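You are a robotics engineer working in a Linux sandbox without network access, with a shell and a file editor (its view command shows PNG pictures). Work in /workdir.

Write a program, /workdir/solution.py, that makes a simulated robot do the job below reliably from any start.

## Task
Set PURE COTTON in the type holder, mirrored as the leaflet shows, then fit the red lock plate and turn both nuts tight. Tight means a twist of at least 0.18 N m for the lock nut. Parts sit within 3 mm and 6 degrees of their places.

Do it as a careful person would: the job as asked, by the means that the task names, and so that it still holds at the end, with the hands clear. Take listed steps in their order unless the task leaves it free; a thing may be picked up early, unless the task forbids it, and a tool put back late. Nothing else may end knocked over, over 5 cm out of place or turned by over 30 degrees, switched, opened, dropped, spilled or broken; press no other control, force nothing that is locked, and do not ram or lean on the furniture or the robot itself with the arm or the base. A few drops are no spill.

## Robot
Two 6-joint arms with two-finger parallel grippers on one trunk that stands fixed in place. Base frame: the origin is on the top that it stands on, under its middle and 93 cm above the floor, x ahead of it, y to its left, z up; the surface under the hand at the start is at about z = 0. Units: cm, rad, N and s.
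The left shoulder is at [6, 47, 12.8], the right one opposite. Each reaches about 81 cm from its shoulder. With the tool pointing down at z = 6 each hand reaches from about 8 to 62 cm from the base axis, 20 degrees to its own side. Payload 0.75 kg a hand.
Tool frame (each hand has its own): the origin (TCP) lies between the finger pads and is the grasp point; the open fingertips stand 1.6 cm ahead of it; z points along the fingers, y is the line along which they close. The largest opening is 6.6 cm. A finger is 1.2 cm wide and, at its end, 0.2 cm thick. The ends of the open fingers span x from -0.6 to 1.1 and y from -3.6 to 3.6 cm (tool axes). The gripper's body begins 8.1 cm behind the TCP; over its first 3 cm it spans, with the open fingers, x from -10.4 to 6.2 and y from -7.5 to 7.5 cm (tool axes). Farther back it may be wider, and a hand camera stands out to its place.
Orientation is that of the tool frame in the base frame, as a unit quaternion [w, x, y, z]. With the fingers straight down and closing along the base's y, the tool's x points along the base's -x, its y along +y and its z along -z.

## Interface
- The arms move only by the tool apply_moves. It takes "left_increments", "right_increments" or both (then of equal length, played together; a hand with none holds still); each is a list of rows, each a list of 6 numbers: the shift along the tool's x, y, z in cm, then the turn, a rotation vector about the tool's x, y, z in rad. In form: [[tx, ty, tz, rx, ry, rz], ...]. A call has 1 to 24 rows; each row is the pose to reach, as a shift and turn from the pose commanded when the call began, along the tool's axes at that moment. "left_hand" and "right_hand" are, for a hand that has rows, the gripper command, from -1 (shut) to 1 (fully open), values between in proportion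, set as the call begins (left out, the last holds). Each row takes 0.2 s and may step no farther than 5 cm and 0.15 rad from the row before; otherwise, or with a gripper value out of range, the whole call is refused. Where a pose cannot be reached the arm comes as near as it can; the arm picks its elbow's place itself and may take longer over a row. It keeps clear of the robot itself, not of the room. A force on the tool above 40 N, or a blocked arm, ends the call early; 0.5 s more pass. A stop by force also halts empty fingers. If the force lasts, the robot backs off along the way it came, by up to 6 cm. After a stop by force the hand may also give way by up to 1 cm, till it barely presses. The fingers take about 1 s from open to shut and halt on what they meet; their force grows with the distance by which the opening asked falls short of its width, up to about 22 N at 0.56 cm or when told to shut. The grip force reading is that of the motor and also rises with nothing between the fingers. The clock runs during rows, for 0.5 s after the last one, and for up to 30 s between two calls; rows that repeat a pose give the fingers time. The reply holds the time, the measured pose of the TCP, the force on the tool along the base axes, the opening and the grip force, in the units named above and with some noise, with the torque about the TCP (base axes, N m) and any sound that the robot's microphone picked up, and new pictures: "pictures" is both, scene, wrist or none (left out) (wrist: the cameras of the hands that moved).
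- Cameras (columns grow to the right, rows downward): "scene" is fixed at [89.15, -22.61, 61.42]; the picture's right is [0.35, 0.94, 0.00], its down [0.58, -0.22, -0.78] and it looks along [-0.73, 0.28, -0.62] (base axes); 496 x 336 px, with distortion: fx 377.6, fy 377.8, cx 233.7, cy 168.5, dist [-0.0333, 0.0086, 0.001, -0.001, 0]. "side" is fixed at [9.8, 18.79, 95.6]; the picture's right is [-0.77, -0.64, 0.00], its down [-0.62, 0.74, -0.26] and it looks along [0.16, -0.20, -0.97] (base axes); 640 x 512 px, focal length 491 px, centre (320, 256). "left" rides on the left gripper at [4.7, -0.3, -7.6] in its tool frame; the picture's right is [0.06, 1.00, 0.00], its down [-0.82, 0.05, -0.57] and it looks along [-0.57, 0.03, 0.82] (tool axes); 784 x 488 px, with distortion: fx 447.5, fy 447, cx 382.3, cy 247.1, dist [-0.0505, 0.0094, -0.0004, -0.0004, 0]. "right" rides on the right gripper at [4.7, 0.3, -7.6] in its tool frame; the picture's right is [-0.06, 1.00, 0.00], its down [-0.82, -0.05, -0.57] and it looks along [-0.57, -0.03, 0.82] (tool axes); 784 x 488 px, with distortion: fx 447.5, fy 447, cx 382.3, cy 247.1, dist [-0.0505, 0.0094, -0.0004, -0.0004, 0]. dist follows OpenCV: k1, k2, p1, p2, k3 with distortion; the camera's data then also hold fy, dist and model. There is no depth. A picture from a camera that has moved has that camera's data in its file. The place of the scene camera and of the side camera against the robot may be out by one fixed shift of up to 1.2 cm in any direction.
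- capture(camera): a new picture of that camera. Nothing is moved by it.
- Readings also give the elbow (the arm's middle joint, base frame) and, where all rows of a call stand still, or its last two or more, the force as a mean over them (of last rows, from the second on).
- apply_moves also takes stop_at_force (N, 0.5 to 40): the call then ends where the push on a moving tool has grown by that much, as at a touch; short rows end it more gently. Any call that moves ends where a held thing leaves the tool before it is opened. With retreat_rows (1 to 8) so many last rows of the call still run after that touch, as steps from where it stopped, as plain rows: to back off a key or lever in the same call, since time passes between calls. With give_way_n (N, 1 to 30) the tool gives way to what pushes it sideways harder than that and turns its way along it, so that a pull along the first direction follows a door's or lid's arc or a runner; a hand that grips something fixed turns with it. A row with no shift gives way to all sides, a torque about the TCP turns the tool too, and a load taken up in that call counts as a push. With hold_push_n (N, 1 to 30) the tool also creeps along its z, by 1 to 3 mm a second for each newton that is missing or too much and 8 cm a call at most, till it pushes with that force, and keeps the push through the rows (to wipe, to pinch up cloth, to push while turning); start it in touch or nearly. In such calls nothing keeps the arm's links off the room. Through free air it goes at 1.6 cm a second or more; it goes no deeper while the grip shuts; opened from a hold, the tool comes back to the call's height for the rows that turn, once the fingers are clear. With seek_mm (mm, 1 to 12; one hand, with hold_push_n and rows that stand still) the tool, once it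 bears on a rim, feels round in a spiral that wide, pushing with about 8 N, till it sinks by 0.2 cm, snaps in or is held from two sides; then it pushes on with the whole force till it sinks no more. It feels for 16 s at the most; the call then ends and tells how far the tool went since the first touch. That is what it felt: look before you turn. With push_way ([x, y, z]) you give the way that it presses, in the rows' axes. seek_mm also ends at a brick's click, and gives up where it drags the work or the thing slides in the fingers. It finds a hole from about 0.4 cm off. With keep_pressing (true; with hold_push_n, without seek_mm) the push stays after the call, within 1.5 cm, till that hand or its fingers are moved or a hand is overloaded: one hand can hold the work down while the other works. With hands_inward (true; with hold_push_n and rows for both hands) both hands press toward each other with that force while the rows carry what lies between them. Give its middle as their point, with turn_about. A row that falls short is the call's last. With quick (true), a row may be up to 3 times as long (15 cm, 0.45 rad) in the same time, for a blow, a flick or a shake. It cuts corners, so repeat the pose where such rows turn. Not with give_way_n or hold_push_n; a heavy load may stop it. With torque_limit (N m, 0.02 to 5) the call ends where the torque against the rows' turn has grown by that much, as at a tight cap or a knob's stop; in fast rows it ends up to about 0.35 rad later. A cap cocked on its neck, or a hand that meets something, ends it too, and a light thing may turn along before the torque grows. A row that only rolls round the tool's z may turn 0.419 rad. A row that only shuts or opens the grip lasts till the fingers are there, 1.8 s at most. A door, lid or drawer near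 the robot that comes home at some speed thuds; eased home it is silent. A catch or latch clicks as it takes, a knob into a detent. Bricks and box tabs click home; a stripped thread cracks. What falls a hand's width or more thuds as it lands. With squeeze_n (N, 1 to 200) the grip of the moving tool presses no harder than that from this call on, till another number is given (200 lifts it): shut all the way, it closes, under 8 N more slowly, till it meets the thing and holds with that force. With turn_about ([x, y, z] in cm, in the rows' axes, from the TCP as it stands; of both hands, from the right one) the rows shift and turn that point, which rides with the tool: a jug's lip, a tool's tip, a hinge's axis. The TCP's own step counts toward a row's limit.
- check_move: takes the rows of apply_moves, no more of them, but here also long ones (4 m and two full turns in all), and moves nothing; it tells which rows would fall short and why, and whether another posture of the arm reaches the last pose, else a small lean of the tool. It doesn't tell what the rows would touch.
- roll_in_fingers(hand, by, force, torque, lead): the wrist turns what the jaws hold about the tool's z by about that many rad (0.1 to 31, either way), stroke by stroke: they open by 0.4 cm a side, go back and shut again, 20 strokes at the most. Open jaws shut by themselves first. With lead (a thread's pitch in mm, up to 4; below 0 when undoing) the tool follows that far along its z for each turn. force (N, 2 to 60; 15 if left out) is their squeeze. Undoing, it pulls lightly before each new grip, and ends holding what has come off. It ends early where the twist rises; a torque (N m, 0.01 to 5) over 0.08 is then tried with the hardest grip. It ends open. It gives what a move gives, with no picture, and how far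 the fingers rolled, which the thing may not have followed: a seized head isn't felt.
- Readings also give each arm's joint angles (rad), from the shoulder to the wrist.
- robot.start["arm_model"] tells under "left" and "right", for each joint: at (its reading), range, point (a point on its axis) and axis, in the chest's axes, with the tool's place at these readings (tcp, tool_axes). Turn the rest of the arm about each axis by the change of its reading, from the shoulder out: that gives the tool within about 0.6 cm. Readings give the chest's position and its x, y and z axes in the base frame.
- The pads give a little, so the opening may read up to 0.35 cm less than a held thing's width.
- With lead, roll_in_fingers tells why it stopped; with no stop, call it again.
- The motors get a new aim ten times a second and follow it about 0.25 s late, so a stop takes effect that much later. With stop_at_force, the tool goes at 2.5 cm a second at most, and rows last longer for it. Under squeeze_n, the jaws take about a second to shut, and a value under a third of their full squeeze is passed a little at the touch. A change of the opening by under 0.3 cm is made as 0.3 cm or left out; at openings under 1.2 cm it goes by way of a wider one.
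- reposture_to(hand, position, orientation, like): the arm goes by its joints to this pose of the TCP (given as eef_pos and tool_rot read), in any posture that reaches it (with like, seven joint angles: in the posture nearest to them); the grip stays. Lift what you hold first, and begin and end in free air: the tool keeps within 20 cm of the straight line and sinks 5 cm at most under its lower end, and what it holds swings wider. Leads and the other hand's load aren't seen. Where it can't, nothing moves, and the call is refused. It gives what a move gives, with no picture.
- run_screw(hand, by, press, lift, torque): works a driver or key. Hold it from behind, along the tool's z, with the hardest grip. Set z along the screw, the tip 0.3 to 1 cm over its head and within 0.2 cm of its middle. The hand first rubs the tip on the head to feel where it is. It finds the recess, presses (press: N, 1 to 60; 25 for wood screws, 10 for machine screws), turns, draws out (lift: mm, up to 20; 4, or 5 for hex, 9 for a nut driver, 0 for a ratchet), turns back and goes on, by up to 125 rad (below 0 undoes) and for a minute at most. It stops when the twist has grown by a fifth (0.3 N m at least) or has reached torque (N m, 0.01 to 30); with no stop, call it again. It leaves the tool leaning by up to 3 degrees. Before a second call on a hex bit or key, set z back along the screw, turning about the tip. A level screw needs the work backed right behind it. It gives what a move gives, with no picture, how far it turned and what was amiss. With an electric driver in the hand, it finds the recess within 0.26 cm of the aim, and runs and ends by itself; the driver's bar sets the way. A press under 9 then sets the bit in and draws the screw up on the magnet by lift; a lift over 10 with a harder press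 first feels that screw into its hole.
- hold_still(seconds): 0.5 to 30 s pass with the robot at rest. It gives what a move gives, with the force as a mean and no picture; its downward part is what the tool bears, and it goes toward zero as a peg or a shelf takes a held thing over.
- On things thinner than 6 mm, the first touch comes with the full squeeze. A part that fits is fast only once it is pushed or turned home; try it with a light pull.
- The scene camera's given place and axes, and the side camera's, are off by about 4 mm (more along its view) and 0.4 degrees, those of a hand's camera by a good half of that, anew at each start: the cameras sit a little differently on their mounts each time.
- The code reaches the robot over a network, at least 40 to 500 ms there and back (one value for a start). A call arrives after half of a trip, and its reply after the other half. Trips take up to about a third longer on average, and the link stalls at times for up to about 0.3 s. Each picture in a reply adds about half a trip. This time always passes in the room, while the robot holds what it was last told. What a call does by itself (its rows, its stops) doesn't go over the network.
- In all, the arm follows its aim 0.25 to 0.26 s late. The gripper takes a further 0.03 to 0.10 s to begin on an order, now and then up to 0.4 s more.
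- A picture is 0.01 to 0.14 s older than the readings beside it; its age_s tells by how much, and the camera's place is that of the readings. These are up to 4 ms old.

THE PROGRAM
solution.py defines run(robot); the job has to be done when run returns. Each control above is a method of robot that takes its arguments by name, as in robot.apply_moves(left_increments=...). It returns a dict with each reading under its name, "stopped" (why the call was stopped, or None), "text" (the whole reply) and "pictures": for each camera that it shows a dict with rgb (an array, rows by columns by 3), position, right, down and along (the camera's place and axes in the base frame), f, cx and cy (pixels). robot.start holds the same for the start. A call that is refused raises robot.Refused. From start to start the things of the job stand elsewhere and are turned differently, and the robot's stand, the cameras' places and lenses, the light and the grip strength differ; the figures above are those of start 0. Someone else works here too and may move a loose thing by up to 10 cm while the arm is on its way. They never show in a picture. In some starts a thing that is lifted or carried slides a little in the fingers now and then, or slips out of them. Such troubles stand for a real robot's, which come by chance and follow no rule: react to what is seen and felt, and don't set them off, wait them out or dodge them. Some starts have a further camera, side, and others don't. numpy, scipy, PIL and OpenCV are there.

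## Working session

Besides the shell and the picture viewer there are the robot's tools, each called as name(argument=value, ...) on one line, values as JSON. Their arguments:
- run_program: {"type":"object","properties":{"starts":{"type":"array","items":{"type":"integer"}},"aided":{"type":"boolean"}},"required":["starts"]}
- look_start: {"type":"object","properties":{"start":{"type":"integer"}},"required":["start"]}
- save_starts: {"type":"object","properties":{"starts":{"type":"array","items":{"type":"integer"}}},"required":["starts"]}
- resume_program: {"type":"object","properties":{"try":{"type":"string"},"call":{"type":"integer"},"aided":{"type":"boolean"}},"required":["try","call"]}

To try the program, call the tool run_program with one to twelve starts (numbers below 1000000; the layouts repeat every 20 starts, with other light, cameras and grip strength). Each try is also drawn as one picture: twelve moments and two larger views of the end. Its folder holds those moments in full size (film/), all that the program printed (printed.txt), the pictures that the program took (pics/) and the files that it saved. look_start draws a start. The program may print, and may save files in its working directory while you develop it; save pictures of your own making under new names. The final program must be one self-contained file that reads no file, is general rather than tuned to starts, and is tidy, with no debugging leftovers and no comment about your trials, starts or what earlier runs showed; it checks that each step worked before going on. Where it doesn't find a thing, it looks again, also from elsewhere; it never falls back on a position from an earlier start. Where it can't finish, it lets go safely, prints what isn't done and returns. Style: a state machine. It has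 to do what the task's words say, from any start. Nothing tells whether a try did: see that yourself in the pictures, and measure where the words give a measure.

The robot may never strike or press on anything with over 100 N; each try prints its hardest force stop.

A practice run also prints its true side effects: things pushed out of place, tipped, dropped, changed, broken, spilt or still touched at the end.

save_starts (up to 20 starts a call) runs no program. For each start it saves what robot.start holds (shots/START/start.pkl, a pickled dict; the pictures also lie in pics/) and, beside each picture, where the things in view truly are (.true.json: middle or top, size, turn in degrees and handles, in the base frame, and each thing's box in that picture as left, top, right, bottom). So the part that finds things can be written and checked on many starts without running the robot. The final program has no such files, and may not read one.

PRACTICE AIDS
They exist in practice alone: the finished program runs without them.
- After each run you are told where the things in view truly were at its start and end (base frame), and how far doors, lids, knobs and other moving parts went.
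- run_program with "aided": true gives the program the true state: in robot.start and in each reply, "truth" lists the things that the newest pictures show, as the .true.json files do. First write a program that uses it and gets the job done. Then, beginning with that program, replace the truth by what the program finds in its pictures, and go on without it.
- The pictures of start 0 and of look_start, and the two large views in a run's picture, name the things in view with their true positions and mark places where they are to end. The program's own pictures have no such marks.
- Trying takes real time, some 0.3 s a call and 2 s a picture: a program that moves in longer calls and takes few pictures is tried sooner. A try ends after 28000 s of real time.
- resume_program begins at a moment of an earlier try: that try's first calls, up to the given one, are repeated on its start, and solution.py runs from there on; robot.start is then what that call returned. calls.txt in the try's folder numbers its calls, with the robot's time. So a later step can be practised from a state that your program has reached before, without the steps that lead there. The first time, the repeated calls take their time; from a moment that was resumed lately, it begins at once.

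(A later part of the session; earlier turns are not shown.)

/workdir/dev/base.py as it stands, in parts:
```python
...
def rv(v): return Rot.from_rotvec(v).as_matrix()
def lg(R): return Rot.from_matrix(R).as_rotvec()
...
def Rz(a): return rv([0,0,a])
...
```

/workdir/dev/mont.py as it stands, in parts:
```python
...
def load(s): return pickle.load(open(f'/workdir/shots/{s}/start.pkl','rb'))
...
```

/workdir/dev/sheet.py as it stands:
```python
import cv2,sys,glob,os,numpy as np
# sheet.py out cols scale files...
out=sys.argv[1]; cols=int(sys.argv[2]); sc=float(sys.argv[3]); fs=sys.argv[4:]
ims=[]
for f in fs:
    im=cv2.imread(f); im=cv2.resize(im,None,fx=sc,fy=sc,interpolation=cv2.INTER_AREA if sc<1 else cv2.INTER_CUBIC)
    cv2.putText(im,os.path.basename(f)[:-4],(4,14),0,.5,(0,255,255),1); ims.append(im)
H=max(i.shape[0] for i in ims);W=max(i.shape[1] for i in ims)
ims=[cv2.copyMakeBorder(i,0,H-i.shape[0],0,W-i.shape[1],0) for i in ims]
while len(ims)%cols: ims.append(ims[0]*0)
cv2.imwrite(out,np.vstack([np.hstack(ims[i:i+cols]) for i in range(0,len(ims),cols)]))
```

View /workdir/view/a.png

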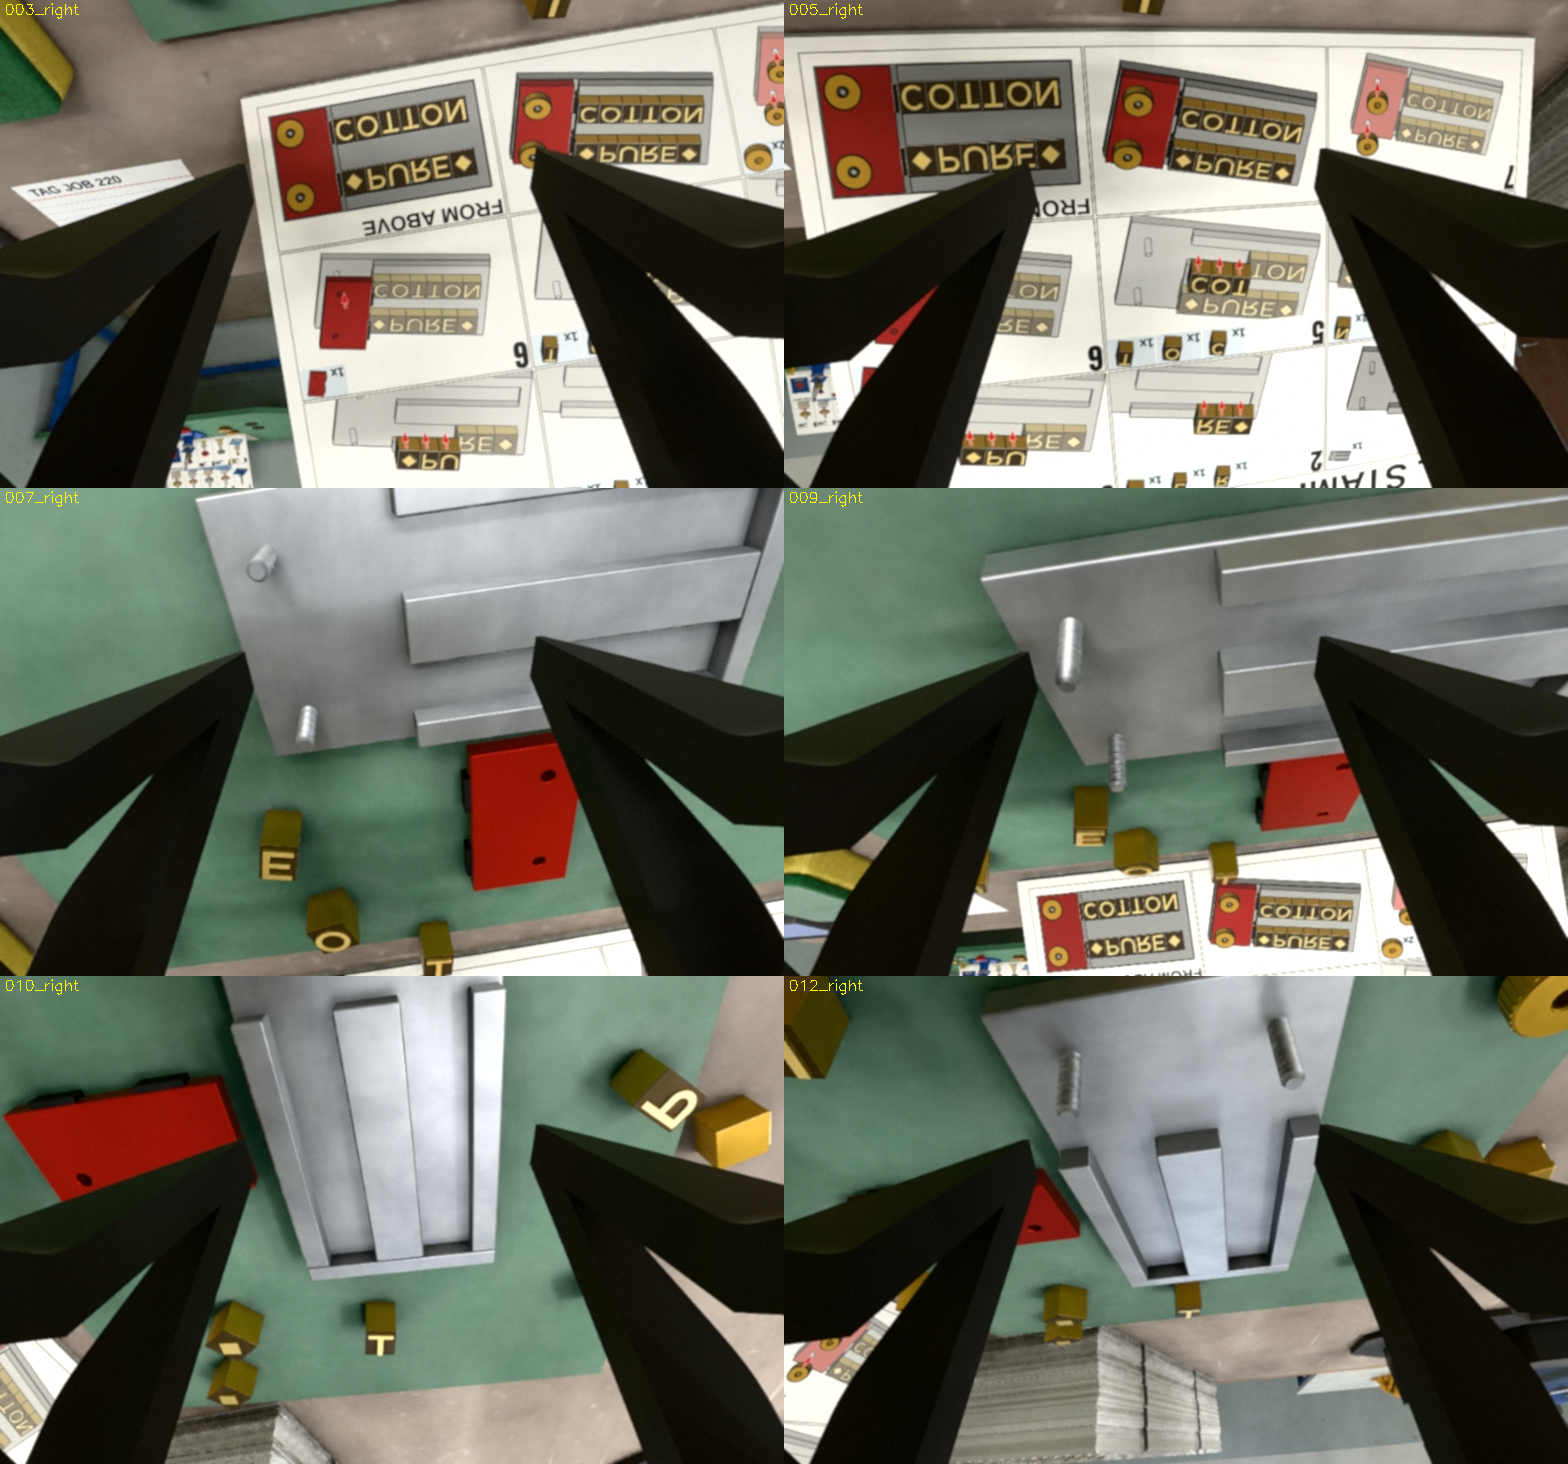

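View /workdir/view/b.png

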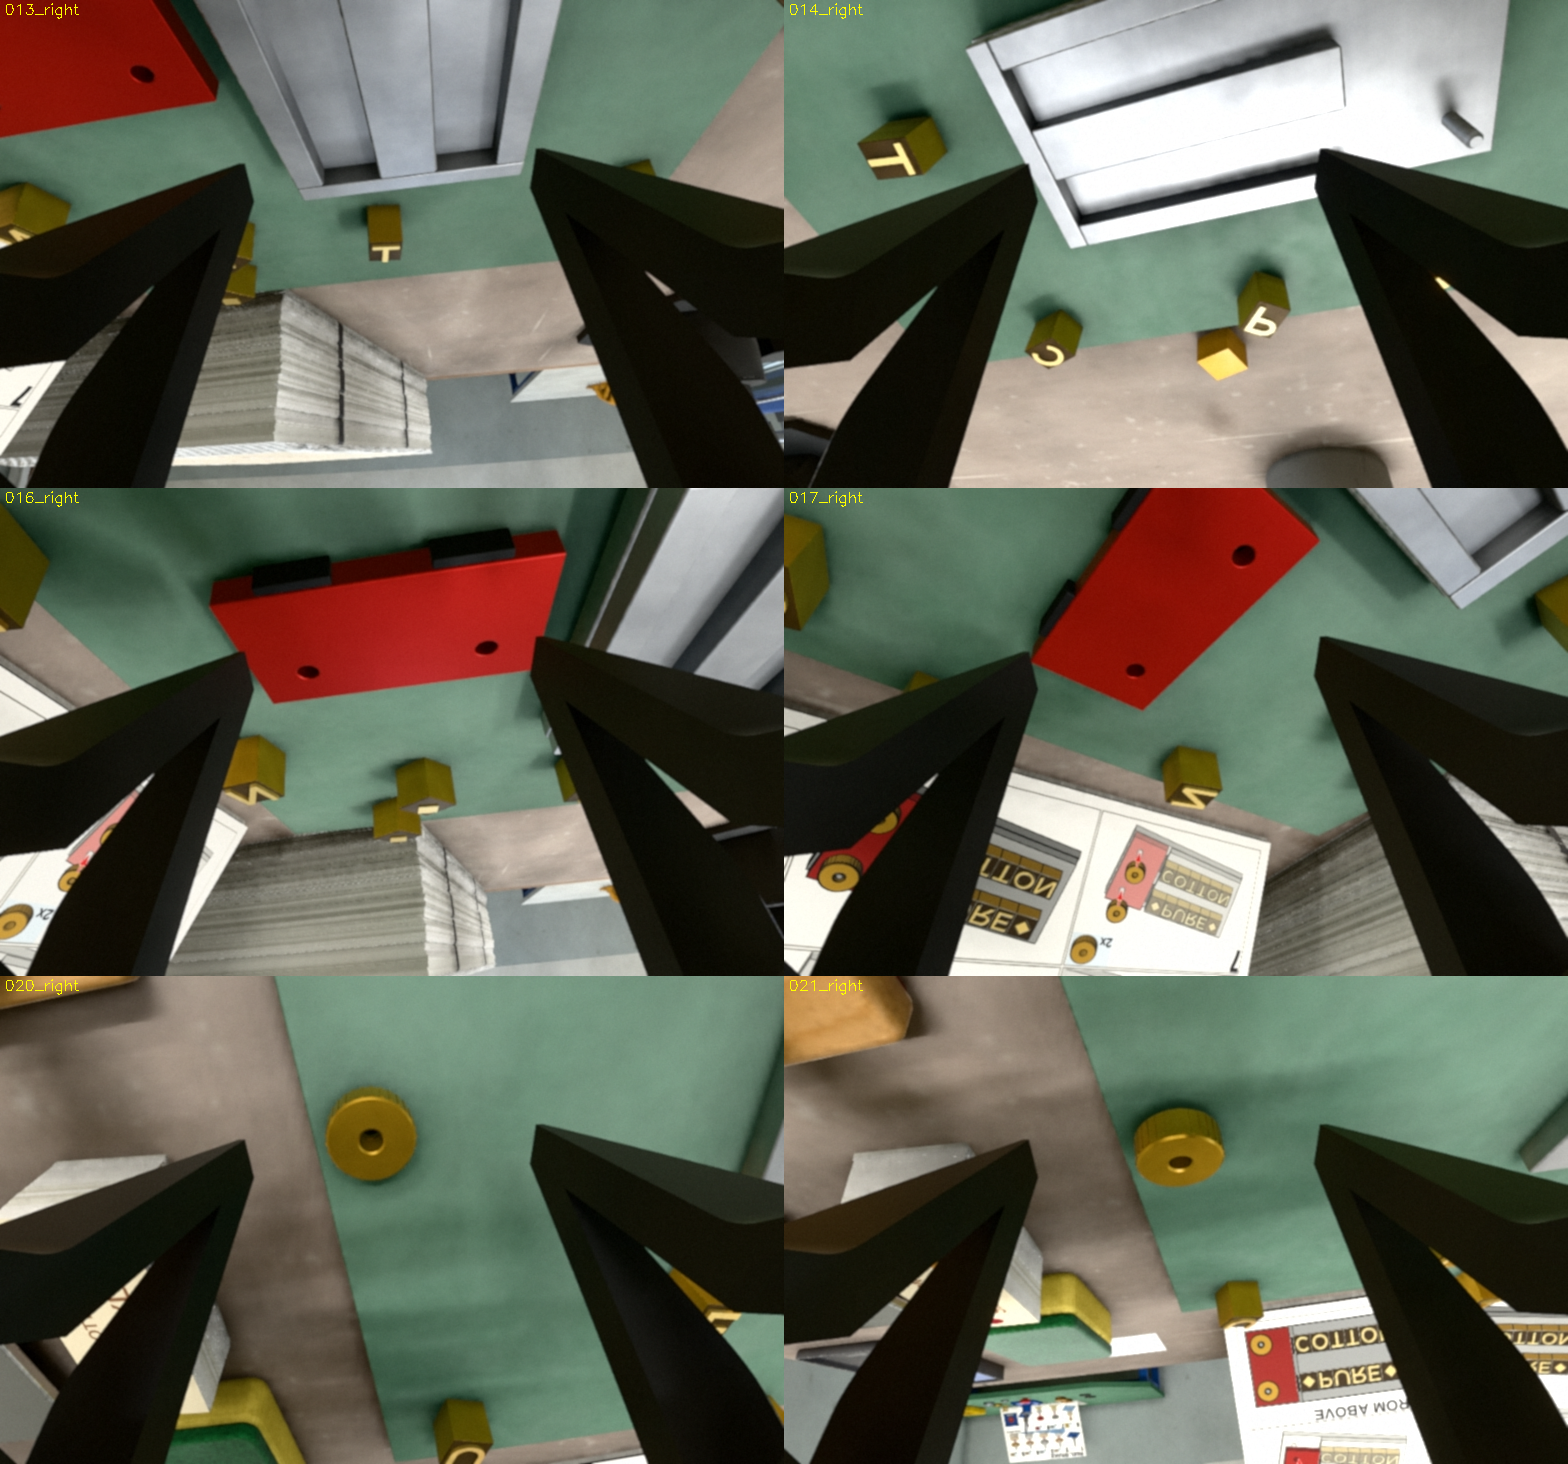

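View /workdir/view/c.png

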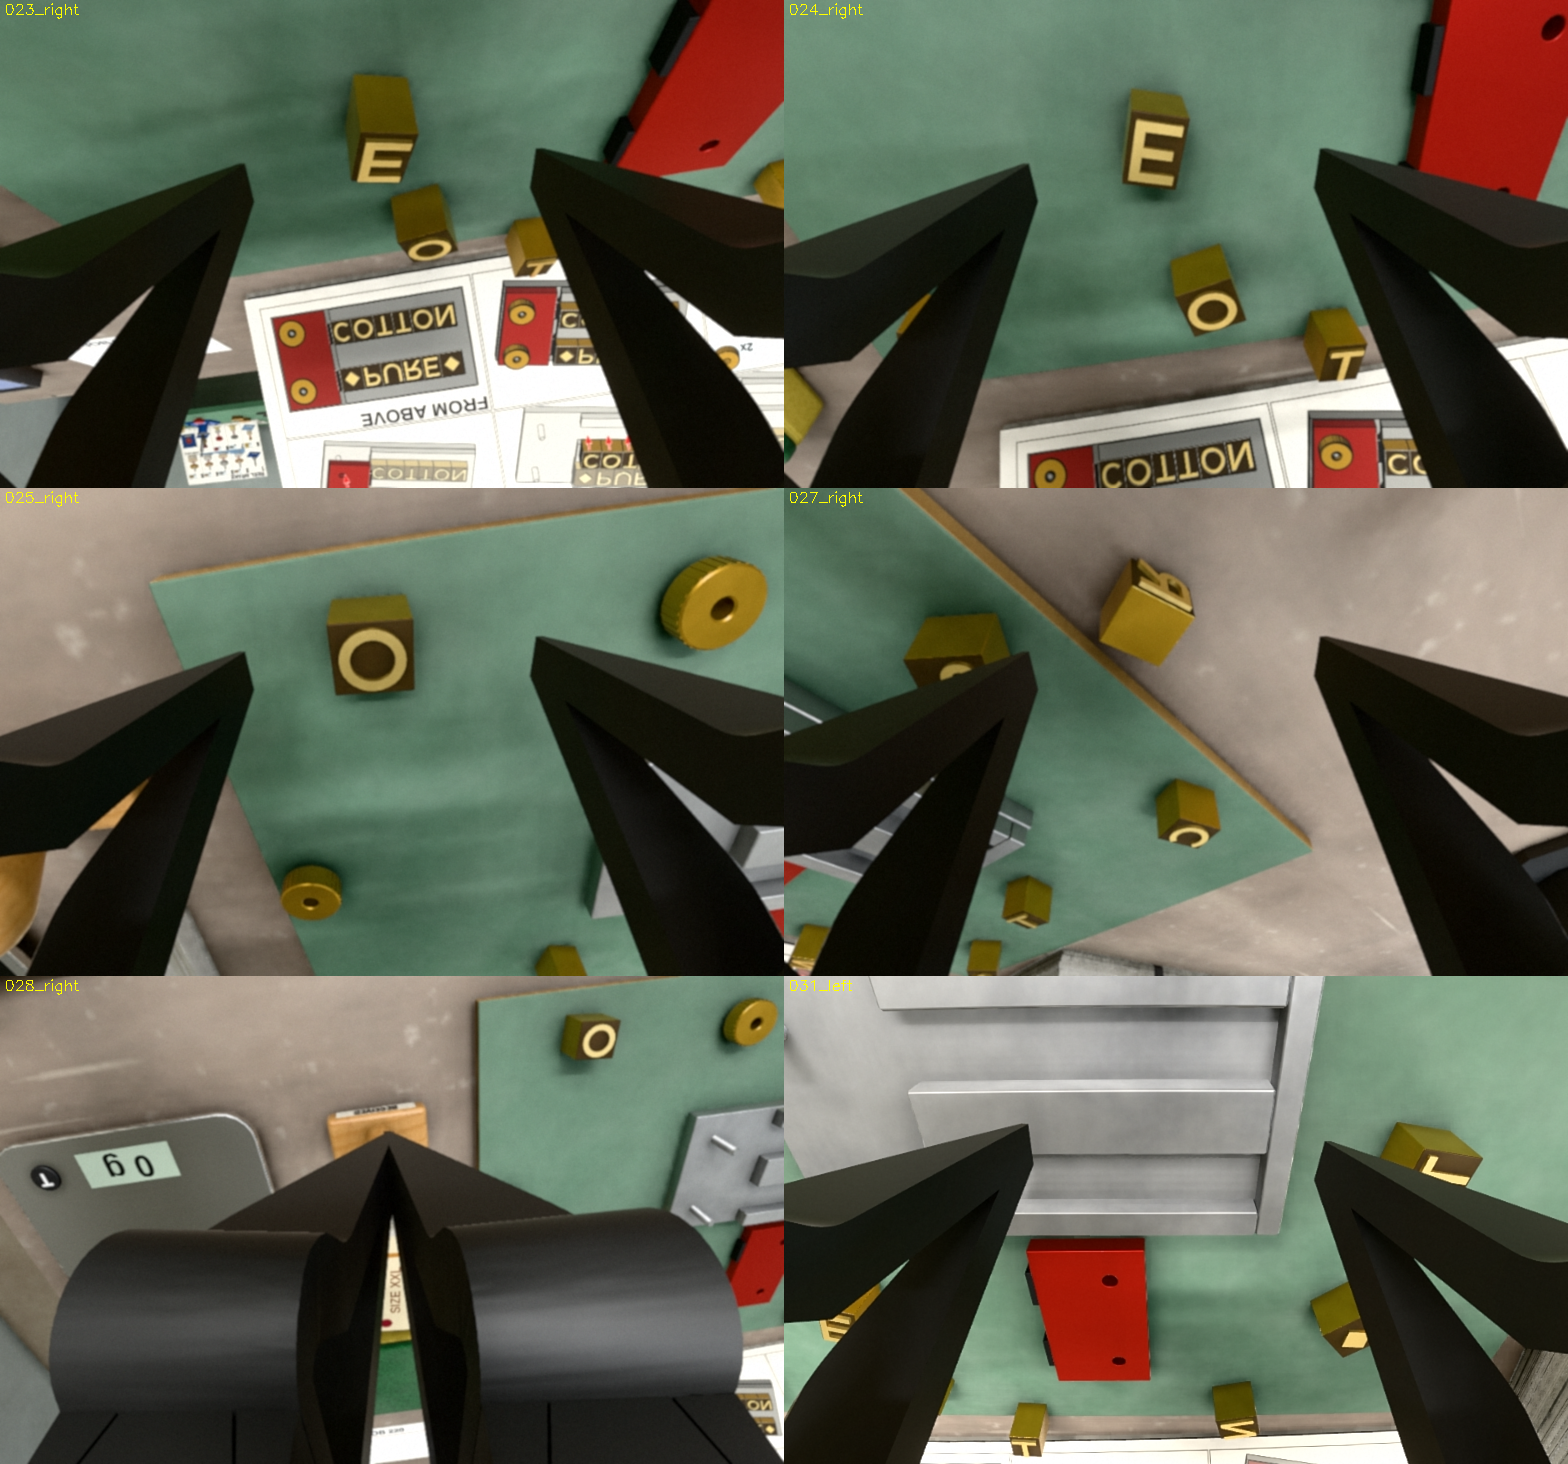

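```bash
cd /workdir; cat > dev/crop.py <<'E'
import cv2,sys,numpy as np
# crop.py out scale file x0 y0 x1 y1 [file ...]
out=sys.argv[1]; sc=float(sys.argv[2]); a=sys.argv[3:]; ims=[]
for i in range(0,len(a),5):
    im=cv2.imread(a[i]); x0,y0,x1,y1=map(int,a[i+1:i+5])
    c=cv2.resize(im[y0:y1,x0:x1],None,fx=sc,fy=sc,interpolation=cv2.INTER_CUBIC)
    st=20 if sc>=3 else 50
    for x in range((x0//st+1)*st,x1,st): cv2.putText(c,str(x),(int((x-x0+.5)*sc)+2,10),0,.35,(0,255,255),1); cv2.line(c,(int((x-x0+.5)*sc),0),(int((x-x0+.5)*sc),6),(0,255,255))
    for y in range((y0//st+1)*st,y1,st): cv2.putText(c,str(y),(8,int((y-y0+.5)*sc)+3),0,.35,(0,255,255),1); cv2.line(c,(0,int((y-y0+.5)*sc)),(6,int((y-y0+.5)*sc)),(0,255,255))
    ims.append(c)
H=max(i.shape[0] for i in ims)
cv2.imwrite(out,np.hstack([cv2.copyMakeBorder(i,0,H-i.shape[0],0,4,0) for i in ims]))
E
P=runs/003_start1/pics; python3 dev/crop.py view/a.png 3 $P/012_right.png 240 20 560 320 $P/027_right.png 300 55 430 190 $P/021_right.png 340 120 450 220;  python3 dev/sheet.py view/b.png 2 1 $P/032_left.png $P/034_left.png
```

```text
(no output)
```

View /workdir/view/a.png

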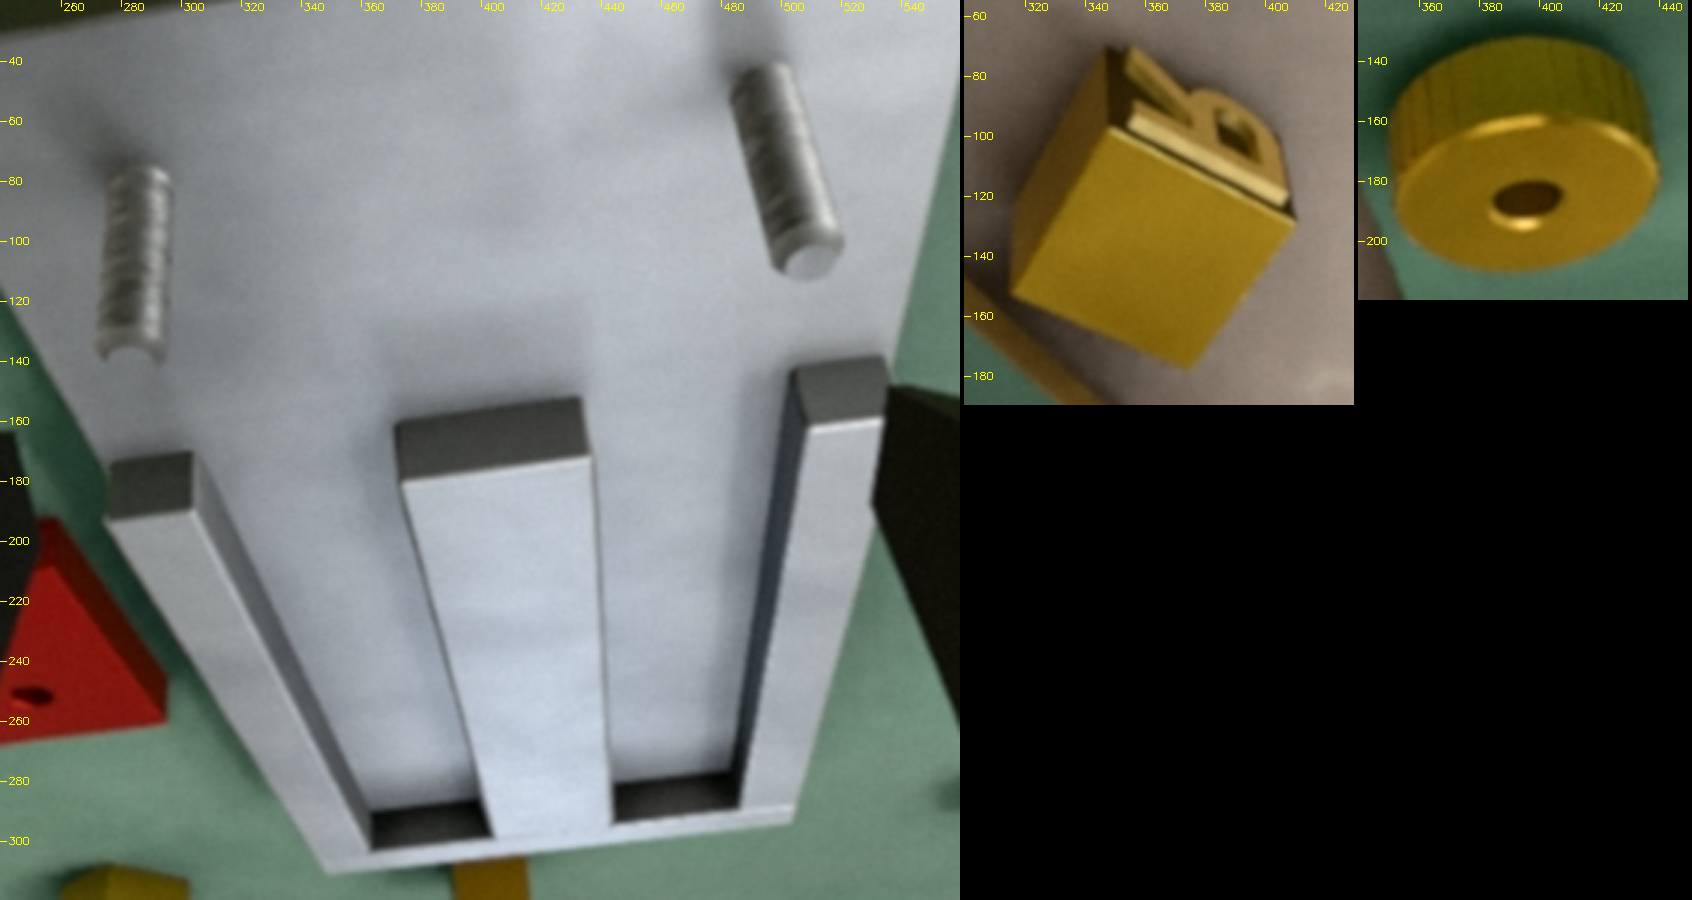

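View /workdir/view/b.png

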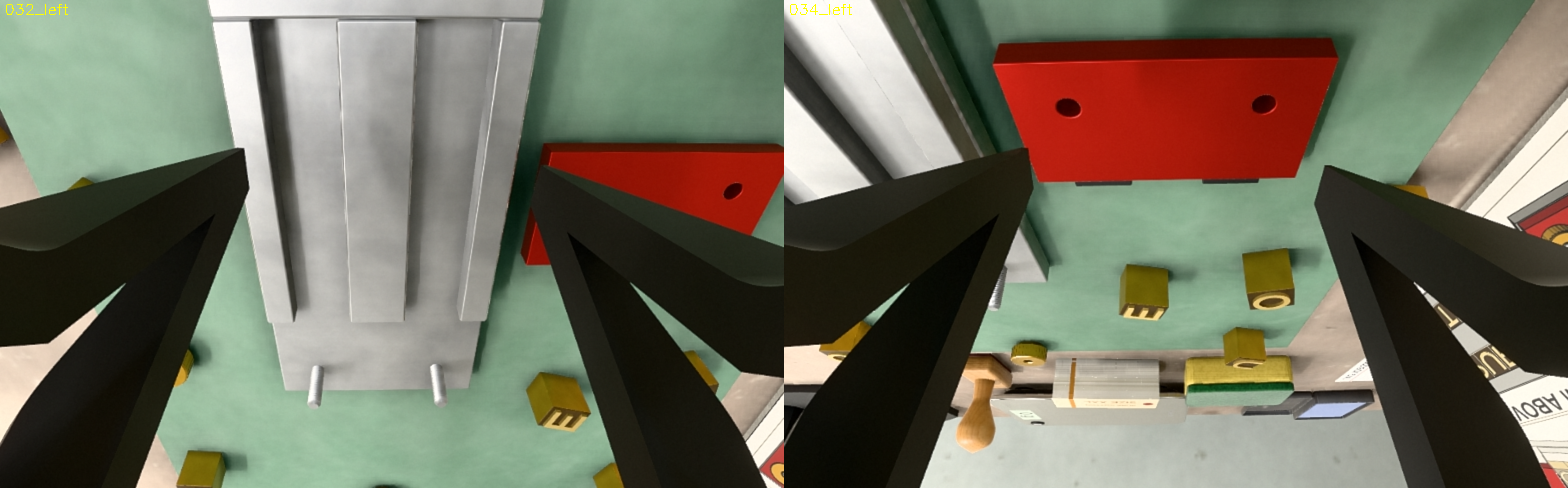

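```bash
cd /workdir; cat > dev/vis0.py <<'E'
from base import *
from scipy.optimize import least_squares
def T4(R,p):
    T=np.eye(4);T[:3,:3]=R;T[:3,3]=p;return T
def inv(T): return T4(T[:3,:3].T,-T[:3,:3].T@T[:3,3])
def ap(T,P): return P@T[:3,:3].T+T[:3,3]
def ex(v): return T4(rv(v[3:]),v[:3])
def lo(T): return np.r_[T[:3,3],lg(T[:3,:3])]
class V:
    def __init__(s,pic,r=None,h=None):
        s.K=np.array([[pic['f'],0,pic['cx']],[0,pic.get('fy',pic['f']),pic['cy']],[0,0,1]]); s.d=np.array(pic.get('dist',np.zeros(5)),float)
        s.im=cv2.undistort(pic['rgb'],s.K,s.d); s.raw=pic['rgb']
        R=np.c_[pic['right'],pic['down'],pic['along']]; u,_,w=np.linalg.svd(R); s.T=T4(u@w,pic['position'])
        s.L=np.log(s.im.astype(np.float32)+12); s.r=r; s.h=h
    def proj(s,C): return C[...,:2]/C[...,2:]*[s.K[0,0],s.K[1,1]]+s.K[:2,2]
    def und(s,px): return cv2.undistortPoints(np.array(px,float).reshape(-1,1,2),s.K,s.d,P=s.K).reshape(-1,2)
def views(run):
    L=pickle.load(open(f'/workdir/runs/{run}/log.pkl','rb')); out=[]
    for tag,c,r in L:
        for h,p in r.get('pictures',{}).items():
            v=V(p,r,h); v.tag=tag; v.cmd=c; out.append(v)
    return out
def hit(eye,P,boxes):
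    d=P-eye; d=np.where(abs(d)<1e-9,1e-9,d); bad=np.zeros(len(P),bool)
    for a,b in boxes:
        a=np.array(a)+.01;b=np.array(b)-.01
        t0=(a-eye)/d;t1=(b-eye)/d
        bad|=(np.minimum(t0,t1).max(1)<np.minimum(np.maximum(t0,t1).min(1),1))
    return bad
def search(v,px,nr,L,sig=None):
    s=np.arange(-L-1,L+1.01,.5); tg=np.c_[-nr[:,1],nr[:,0]]; pr=0
    for k in(-2,-1,0,1,2):
        Q=(px+k*tg)[:,None]+s[None,:,None]*nr[:,None]
        pr=pr+cv2.remap(v.L,Q[...,0].astype('f'),Q[...,1].astype('f'),cv2.INTER_LINEAR,borderMode=cv2.BORDER_REPLICATE)/5
    pr=np.exp(pr/2)
    g=np.linalg.norm(pr[:,4:]-pr[:,:-4],axis=2); s=s[2:-2]
    pk=np.zeros_like(g);pk[:,1:-1]=g[:,1:-1]*((g[:,1:-1]>=g[:,2:])&(g[:,1:-1]>g[:,:-2]))
    i=(pk*np.exp(-.5*(s/(sig or L*.7))**2)).argmax(1).clip(1,len(s)-2); n=np.arange(len(i))
    a,b,c=g[n,i-1],g[n,i],g[n,i+1]; off=s[i]+.25*(a-c)/np.minimum(a-2*b+c,-1e-6)
    return off,pk[n,i]
E
cat > dev/fith.py <<'E'
from vis0 import *
vs=views('003_start1'); print([(i,v.tag,v.h) for i,v in enumerate(vs)])
H=T4(Rz(-np.pi/2),[34,.6,1.12])
names='hb hr xe xr yi yd xs ys'.split(); g0=np.array([.8,1.5,-8,3.2,3.6,1.1,7.5,3.2])
def pts(g):
    hb,hr,xe,xr,yi,yd,xs,ys=g; Y=4.6
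    c=lambda x,y:(240+(x+.5)/3-.5,20+(y+.5)/3-.5)
    A=[((xr,Y,hb),c(110,465)),((xr,yi,hb),c(192,451)),((xr,Y,hr),c(105,522)),((xr,yi,hr),c(195,511)),((xr,yd,hb),c(394,424)),((xr,-yd,hb),c(581,398)),((xr,yd,hr),c(403,483)),((xr,-yd,hr),c(591,456)),
     ((xr,-yi,hb),c(790,369)),((xr,-Y,hb),c(884,355)),((xr,-yi,hr),c(809,428)),((xr,-Y,hr),c(882,417)),((xe,yi,hr),c(371,851)),((xe,yd,hr),c(496,838)),((xe,-yd,hr),c(612,825)),((xe,-yi,hr),c(739,808)),
     ((xe,yi,hb),c(371,812)),((xe,yd,hb),c(483,799)),((xe,-yd,hb),c(613,784)),((xe,-yi,hb),c(730,771)),((-8.9,Y,hr),c(329,873)),((-8.9,-Y,hr),c(793,821)),((xs,ys,3.1),c(130,365)),((xs,-ys,3.1),c(811,262)),((8.9,Y,hb),(198,40))]
    B=[((8.9,-Y,hb),(284,389)),((8.9,Y,hb),(470,388)),((xs,-ys,3.1),(313,404)),((xs,ys,3.1),(440,401))]+[((xr,y,hr),(u,320.5)) for y,u in zip((-Y,-yi,-yd,yd,yi,Y),(272,294,350,404,463,487))]+[((xe,y,hr),(u,20)) for y,u in zip((-Y,-yi,-yd,yd,yi,Y),(212,249,337,416,507,542))]
    return A,B
vv=[vs[5],vs[18]]
def res(x):
    o=[]
    for k,(v,S) in enumerate(zip(vv,pts(x[:8]))):
        T=inv(v.T@ex(x[8+6*k:14+6*k]))@H
        o.append((v.proj(ap(T,np.array([s[0] for s in S])))-v.und([s[1] for s in S])).ravel())
    return np.concatenate(o)
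s=least_squares(res,np.r_[g0,np.zeros(12)]); print(dict(zip(names,s.x[:8].round(3))),np.std(s.fun)); print(s.x[8:].reshape(2,6)*[1,1,1,57,57,57])
E
cd dev; python3 fith.py
```

```text
[(0, 'leaf', 'right'), (1, 'leaf', 'right'), (2, 'hold', 'right'), (3, 'hold', 'right'), (4, 'hold', 'right'), (5, 'hold', 'right'), (6, 'hold', 'right'), (7, 'hold', 'right'), (8, 'plate', 'right'), (9, 'plate', 'right'), (10, 'nut', 'right'), (11, 'nut', 'right'), (12, 'E', 'right'), (13, 'E', 'right'), (14, 'O', 'right'), (15, 'R', 'right'), (16, '', 'right'), (17, 'hold', 'left'), (18, 'hold', 'left'), (19, 'plate', 'left'), (20, 'D', 'left')]
{'hb': np.float64(0.971), 'hr': np.float64(1.831), 'xe': np.float64(-8.294), 'xr': np.float64(3.174), 'yi': np.float64(3.556), 'yd': np.float64(1.114), 'xs': np.float64(7.081), 'ys': np.float64(2.916)} 1.2982053555963728
[[ 0.46  0.43 -0.86 -2.8  -4.09  3.66]
 [ 0.21 -0.41 -0.45  0.13 -1.52  3.05]]
```

```bash
cd /workdir; cat > dev/fith2.py <<'E'
from vis0 import *
vs=views('003_start1')
H=T4(Rz(-np.pi/2),[34,.6,1.12])
G=dict(hb=.97,hr=1.83,he=1.83,xe=-8.2,xr=3.17,yi=3.55,yd=1.12,xs=7.08,ys=2.92,Y=4.6,yo=4.6,rs=.3,xw=-8.9)
names=list(G)
def model(g):
    d=dict(zip(names,g)); hb,hr,he,xe,xr,yi,yd,xs,ys,Y,yo,rs,xw=g; X=8.9; E=[]
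    for s in(1,-1):
        E+=[((-X,s*Y,0),(X,s*Y,0),30),((xr,s*Y,hb),(X,s*Y,hb),12),((xe,s*yo,hr),(xr,s*yo,hr),24),((xw,s*Y,he),(xe,s*Y,he),2)]
        for y in(yi,yd): E+=[((xe,s*y,z),(xr,s*y,z),24) for z in(hb,hr)]+[((xr,s*y,hb),(xr,s*y,hr),2)]
        for z in(hb,hr): E+=[((xr,s*yi,z),(xr,s*yo,z),3)]
        E+=[((xe,s*yd,z),(xe,s*yi,z),6) for z in(hb,he)]+[((X,s*Y,0),(X,s*Y,hb),2),((-X,s*Y,0),(-X,s*Y,hr),3)]
    E+=[((X,-Y,z),(X,Y,z),20) for z in(0,hb)]+[((-X,-Y,0),(-X,Y,0),20),((xw,-Y,he),(xw,Y,he),20)]+[((xr,-yd,z),(xr,yd,z),6) for z in(hb,hr)]
    P=[];D=[]
    for a,b,n in E:
        a=np.array(a,float);b=np.array(b,float); t=(np.arange(n)+.7)/(n+.4); P.append(a+t[:,None]*(b-a)); D.append(np.tile((b-a)/np.linalg.norm(b-a),(n,1)))
    B=[((-X,-Y,0),(X,Y,hb)),((-X,-Y,0),(xe,Y,he)),((-X,-yd,0),(xr,yd,hr)),((-X,yi,0),(xr,yo,hr)),((-X,-yo,0),(xr,-yi,hr))]
    return np.vstack(P),np.vstack(D),B
def full(g,eye):
    P,D,B=model(g); d=dict(zip(names,g)); Ps=[P];Ds=[D]
    for s in(1,-1):
        c=np.array([d['xs'],s*d['ys'],0]); u=(eye-c)*[1,1,0];u/=np.linalg.norm(u); w=np.array([-u[1],u[0],0])
        for k in(1,-1): Ps.append(c+k*w*d['rs']+np.linspace(1.3,2.8,6)[:,None]*[0,0,1]); Ds.append(np.tile([0,0,1.],(6,1)))
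    return np.vstack(Ps),np.vstack(Ds),B
idx=[2,3,4,5,6,7,17,18]; vv=[vs[i] for i in idx]
g=np.array(list(G.values())); 
x=np.array([[.46,.43,-.86,-.049,-.071,.064] if v.h=='right' else [.21,-.41,-.45,0,-.026,.053] for v in vv])
def corr(v,T,g,L):
    eye=inv(T)[:3,3]; P,D,B=full(g,eye); px=v.proj(ap(T,P)); t=v.proj(ap(T,P+.01*D))-px; t/=np.linalg.norm(t,axis=1)[:,None]; nr=np.c_[t[:,1],-t[:,0]]
    ok=~hit(eye,P,B)&(px[:,0]>8)&(px[:,0]<776)&(px[:,1]>8)&(px[:,1]<480)
    m=np.zeros((488,784),np.uint8); cv2.fillPoly(m,[np.array([(0,215),(250,140),(262,200),(170,488),(0,488)]),np.array([(784,215),(530,140),(520,200),(630,488),(784,488)])],1)
    ok&=m[px[:,1].astype(int).clip(0,487),px[:,0].astype(int).clip(0,783)]==0
    off,st=search(v,px,nr,L); ok&=st>.35
    return ok,px+off[:,None]*nr,nr,eye
for it,L in enumerate([30,30,22,15,10,7,5,4,3,3,3]):
    C=[corr(v,inv(v.T@ex(xx))@H,g,L) for v,xx in zip(vv,x)]
    free=it>=4; ng=len(g)
    def res(z):
        gg=z[:ng]; o=[(gg-g)*(3 if free else 1e3)]
        for k,(v,(ok,q,nr,eye)) in enumerate(zip(vv,C)):
            P,_,_=full(gg,eye); T=inv(v.T@ex(z[ng+6*k:ng+6+6*k]))@H
            o.append(((v.proj(ap(T,P))-q)*nr).sum(1)[ok]); o.append((z[ng+6*k:ng+6+6*k]-x[k])*[1,1,1,20,20,20]*L/4)
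        return np.concatenate(o)
    s=least_squares(res,np.r_[g,x.ravel()],loss='cauchy',f_scale=L/5,max_nfev=10); g=s.x[:ng]; x=s.x[ng:].reshape(-1,6)
    print(L,np.median(abs(s.fun)).round(2),dict(zip(names,g.round(2).tolist())))
print(x*[1,1,1,57.3,57.3,57.3])
ims=[]
for v,xx in zip(vv,x):
    T=inv(v.T@ex(xx))@H; eye=inv(T)[:3,3]; P,D,B=full(g,eye); im=v.im[:,:,::-1].copy()
    for p in v.proj(ap(T,P))[~hit(eye,P,B)]: cv2.circle(im,(int(p[0]*16),int(p[1]*16)),20,(0,0,255),-1,cv2.LINE_AA,4)
    ims.append(im[:400,120:])
cv2.imwrite('../view/a.png',np.vstack([np.hstack(ims[i:i+2]) for i in range(0,8,2)]))
E
cd dev; python3 fith2.py
```

```text
30 2.0 {'hb': 1.57, 'hr': 1.83, 'he': 1.83, 'xe': -8.2, 'xr': 3.17, 'yi': 3.6, 'yd': 1.12, 'xs': 7.08, 'ys': 2.92, 'Y': 4.6, 'yo': 4.6, 'rs': 0.3, 'xw': -8.9}
30 1.92 {'hb': 1.58, 'hr': 1.83, 'he': 1.83, 'xe': -8.2, 'xr': 3.17, 'yi': 3.6, 'yd': 1.12, 'xs': 7.08, 'ys': 2.92, 'Y': 4.6, 'yo': 4.6, 'rs': 0.29, 'xw': -8.9}
22 1.14 {'hb': 1.73, 'hr': 1.83, 'he': 1.83, 'xe': -8.2, 'xr': 3.17, 'yi': 3.56, 'yd': 1.12, 'xs': 7.08, 'ys': 2.92, 'Y': 4.59, 'yo': 4.6, 'rs': 0.29, 'xw': -8.9}
15 0.85 {'hb': 1.73, 'hr': 1.83, 'he': 1.83, 'xe': -8.2, 'xr': 3.17, 'yi': 3.56, 'yd': 1.1, 'xs': 7.08, 'ys': 2.92, 'Y': 4.49, 'yo': 4.6, 'rs': 0.29, 'xw': -8.9}
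10 0.56 {'hb': 1.79, 'hr': 1.81, 'he': 1.83, 'xe': -8.21, 'xr': 3.23, 'yi': 3.54, 'yd': 1.1, 'xs': 7.15, 'ys': 2.77, 'Y': 4.45, 'yo': 4.6, 'rs': 0.21, 'xw': -9.04}
7 0.48 {'hb': 1.78, 'hr': 1.78, 'he': 1.84, 'xe': -8.26, 'xr': 3.38, 'yi': 3.56, 'yd': 1.09, 'xs': 7.19, 'ys': 2.73, 'Y': 4.43, 'yo': 4.62, 'rs': 0.21, 'xw': -9.11}
5 0.41 {'hb': 1.79, 'hr': 1.79, 'he': 1.84, 'xe': -8.24, 'xr': 3.37, 'yi': 3.56, 'yd': 1.09, 'xs': 7.16, 'ys': 2.71, 'Y': 4.41, 'yo': 4.62, 'rs': 0.19, 'xw': -9.1}
4 0.36 {'hb': 1.79, 'hr': 1.79, 'he': 1.84, 'xe': -8.24, 'xr': 3.39, 'yi': 3.56, 'yd': 1.09, 'xs': 7.17, 'ys': 2.71, 'Y': 4.42, 'yo': 4.63, 'rs': 0.18, 'xw': -9.11}
3 0.33 {'hb': 1.78, 'hr': 1.78, 'he': 1.82, 'xe': -8.24, 'xr': 3.4, 'yi': 3.57, 'yd': 1.09, 'xs': 7.17, 'ys': 2.71, 'Y': 4.42, 'yo': 4.63, 'rs': 0.18, 'xw': -9.11}
3 0.32 {'hb': 1.78, 'hr': 1.78, 'he': 1.82, 'xe': -8.24, 'xr': 3.41, 'yi': 3.57, 'yd': 1.09, 'xs': 7.19, 'ys': 2.71, 'Y': 4.42, 'yo': 4.64, 'rs': 0.17, 'xw': -9.12}
3 0.31 {'hb': 1.78, 'hr': 1.78, 'he': 1.82, 'xe': -8.25, 'xr': 3.42, 'yi': 3.57, 'yd': 1.09, 'xs': 7.18, 'ys': 2.71, 'Y': 4.42, 'yo': 4.65, 'rs': 0.16, 'xw': -9.12}
[[ -1.54  -2.51   0.52 -15.95   1.46   5.47]
 [ -0.28   0.59  -0.58   0.6    0.69   6.36]
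 [  0.55   0.08  -0.87  -3.47  -0.89   3.63]
 [  0.37   1.09  -0.52  -1.49  -3.83   3.46]
 [  0.42   0.26  -0.93  -3.9   -3.15   3.91]
 [ -0.37   0.66  -0.75  -1.55  -2.91   0.98]
 [  0.35  -0.3   -0.26  -1.3   -2.11   2.7 ]
 [  0.17  -0.11  -0.4    0.76  -1.33   3.19]]
```

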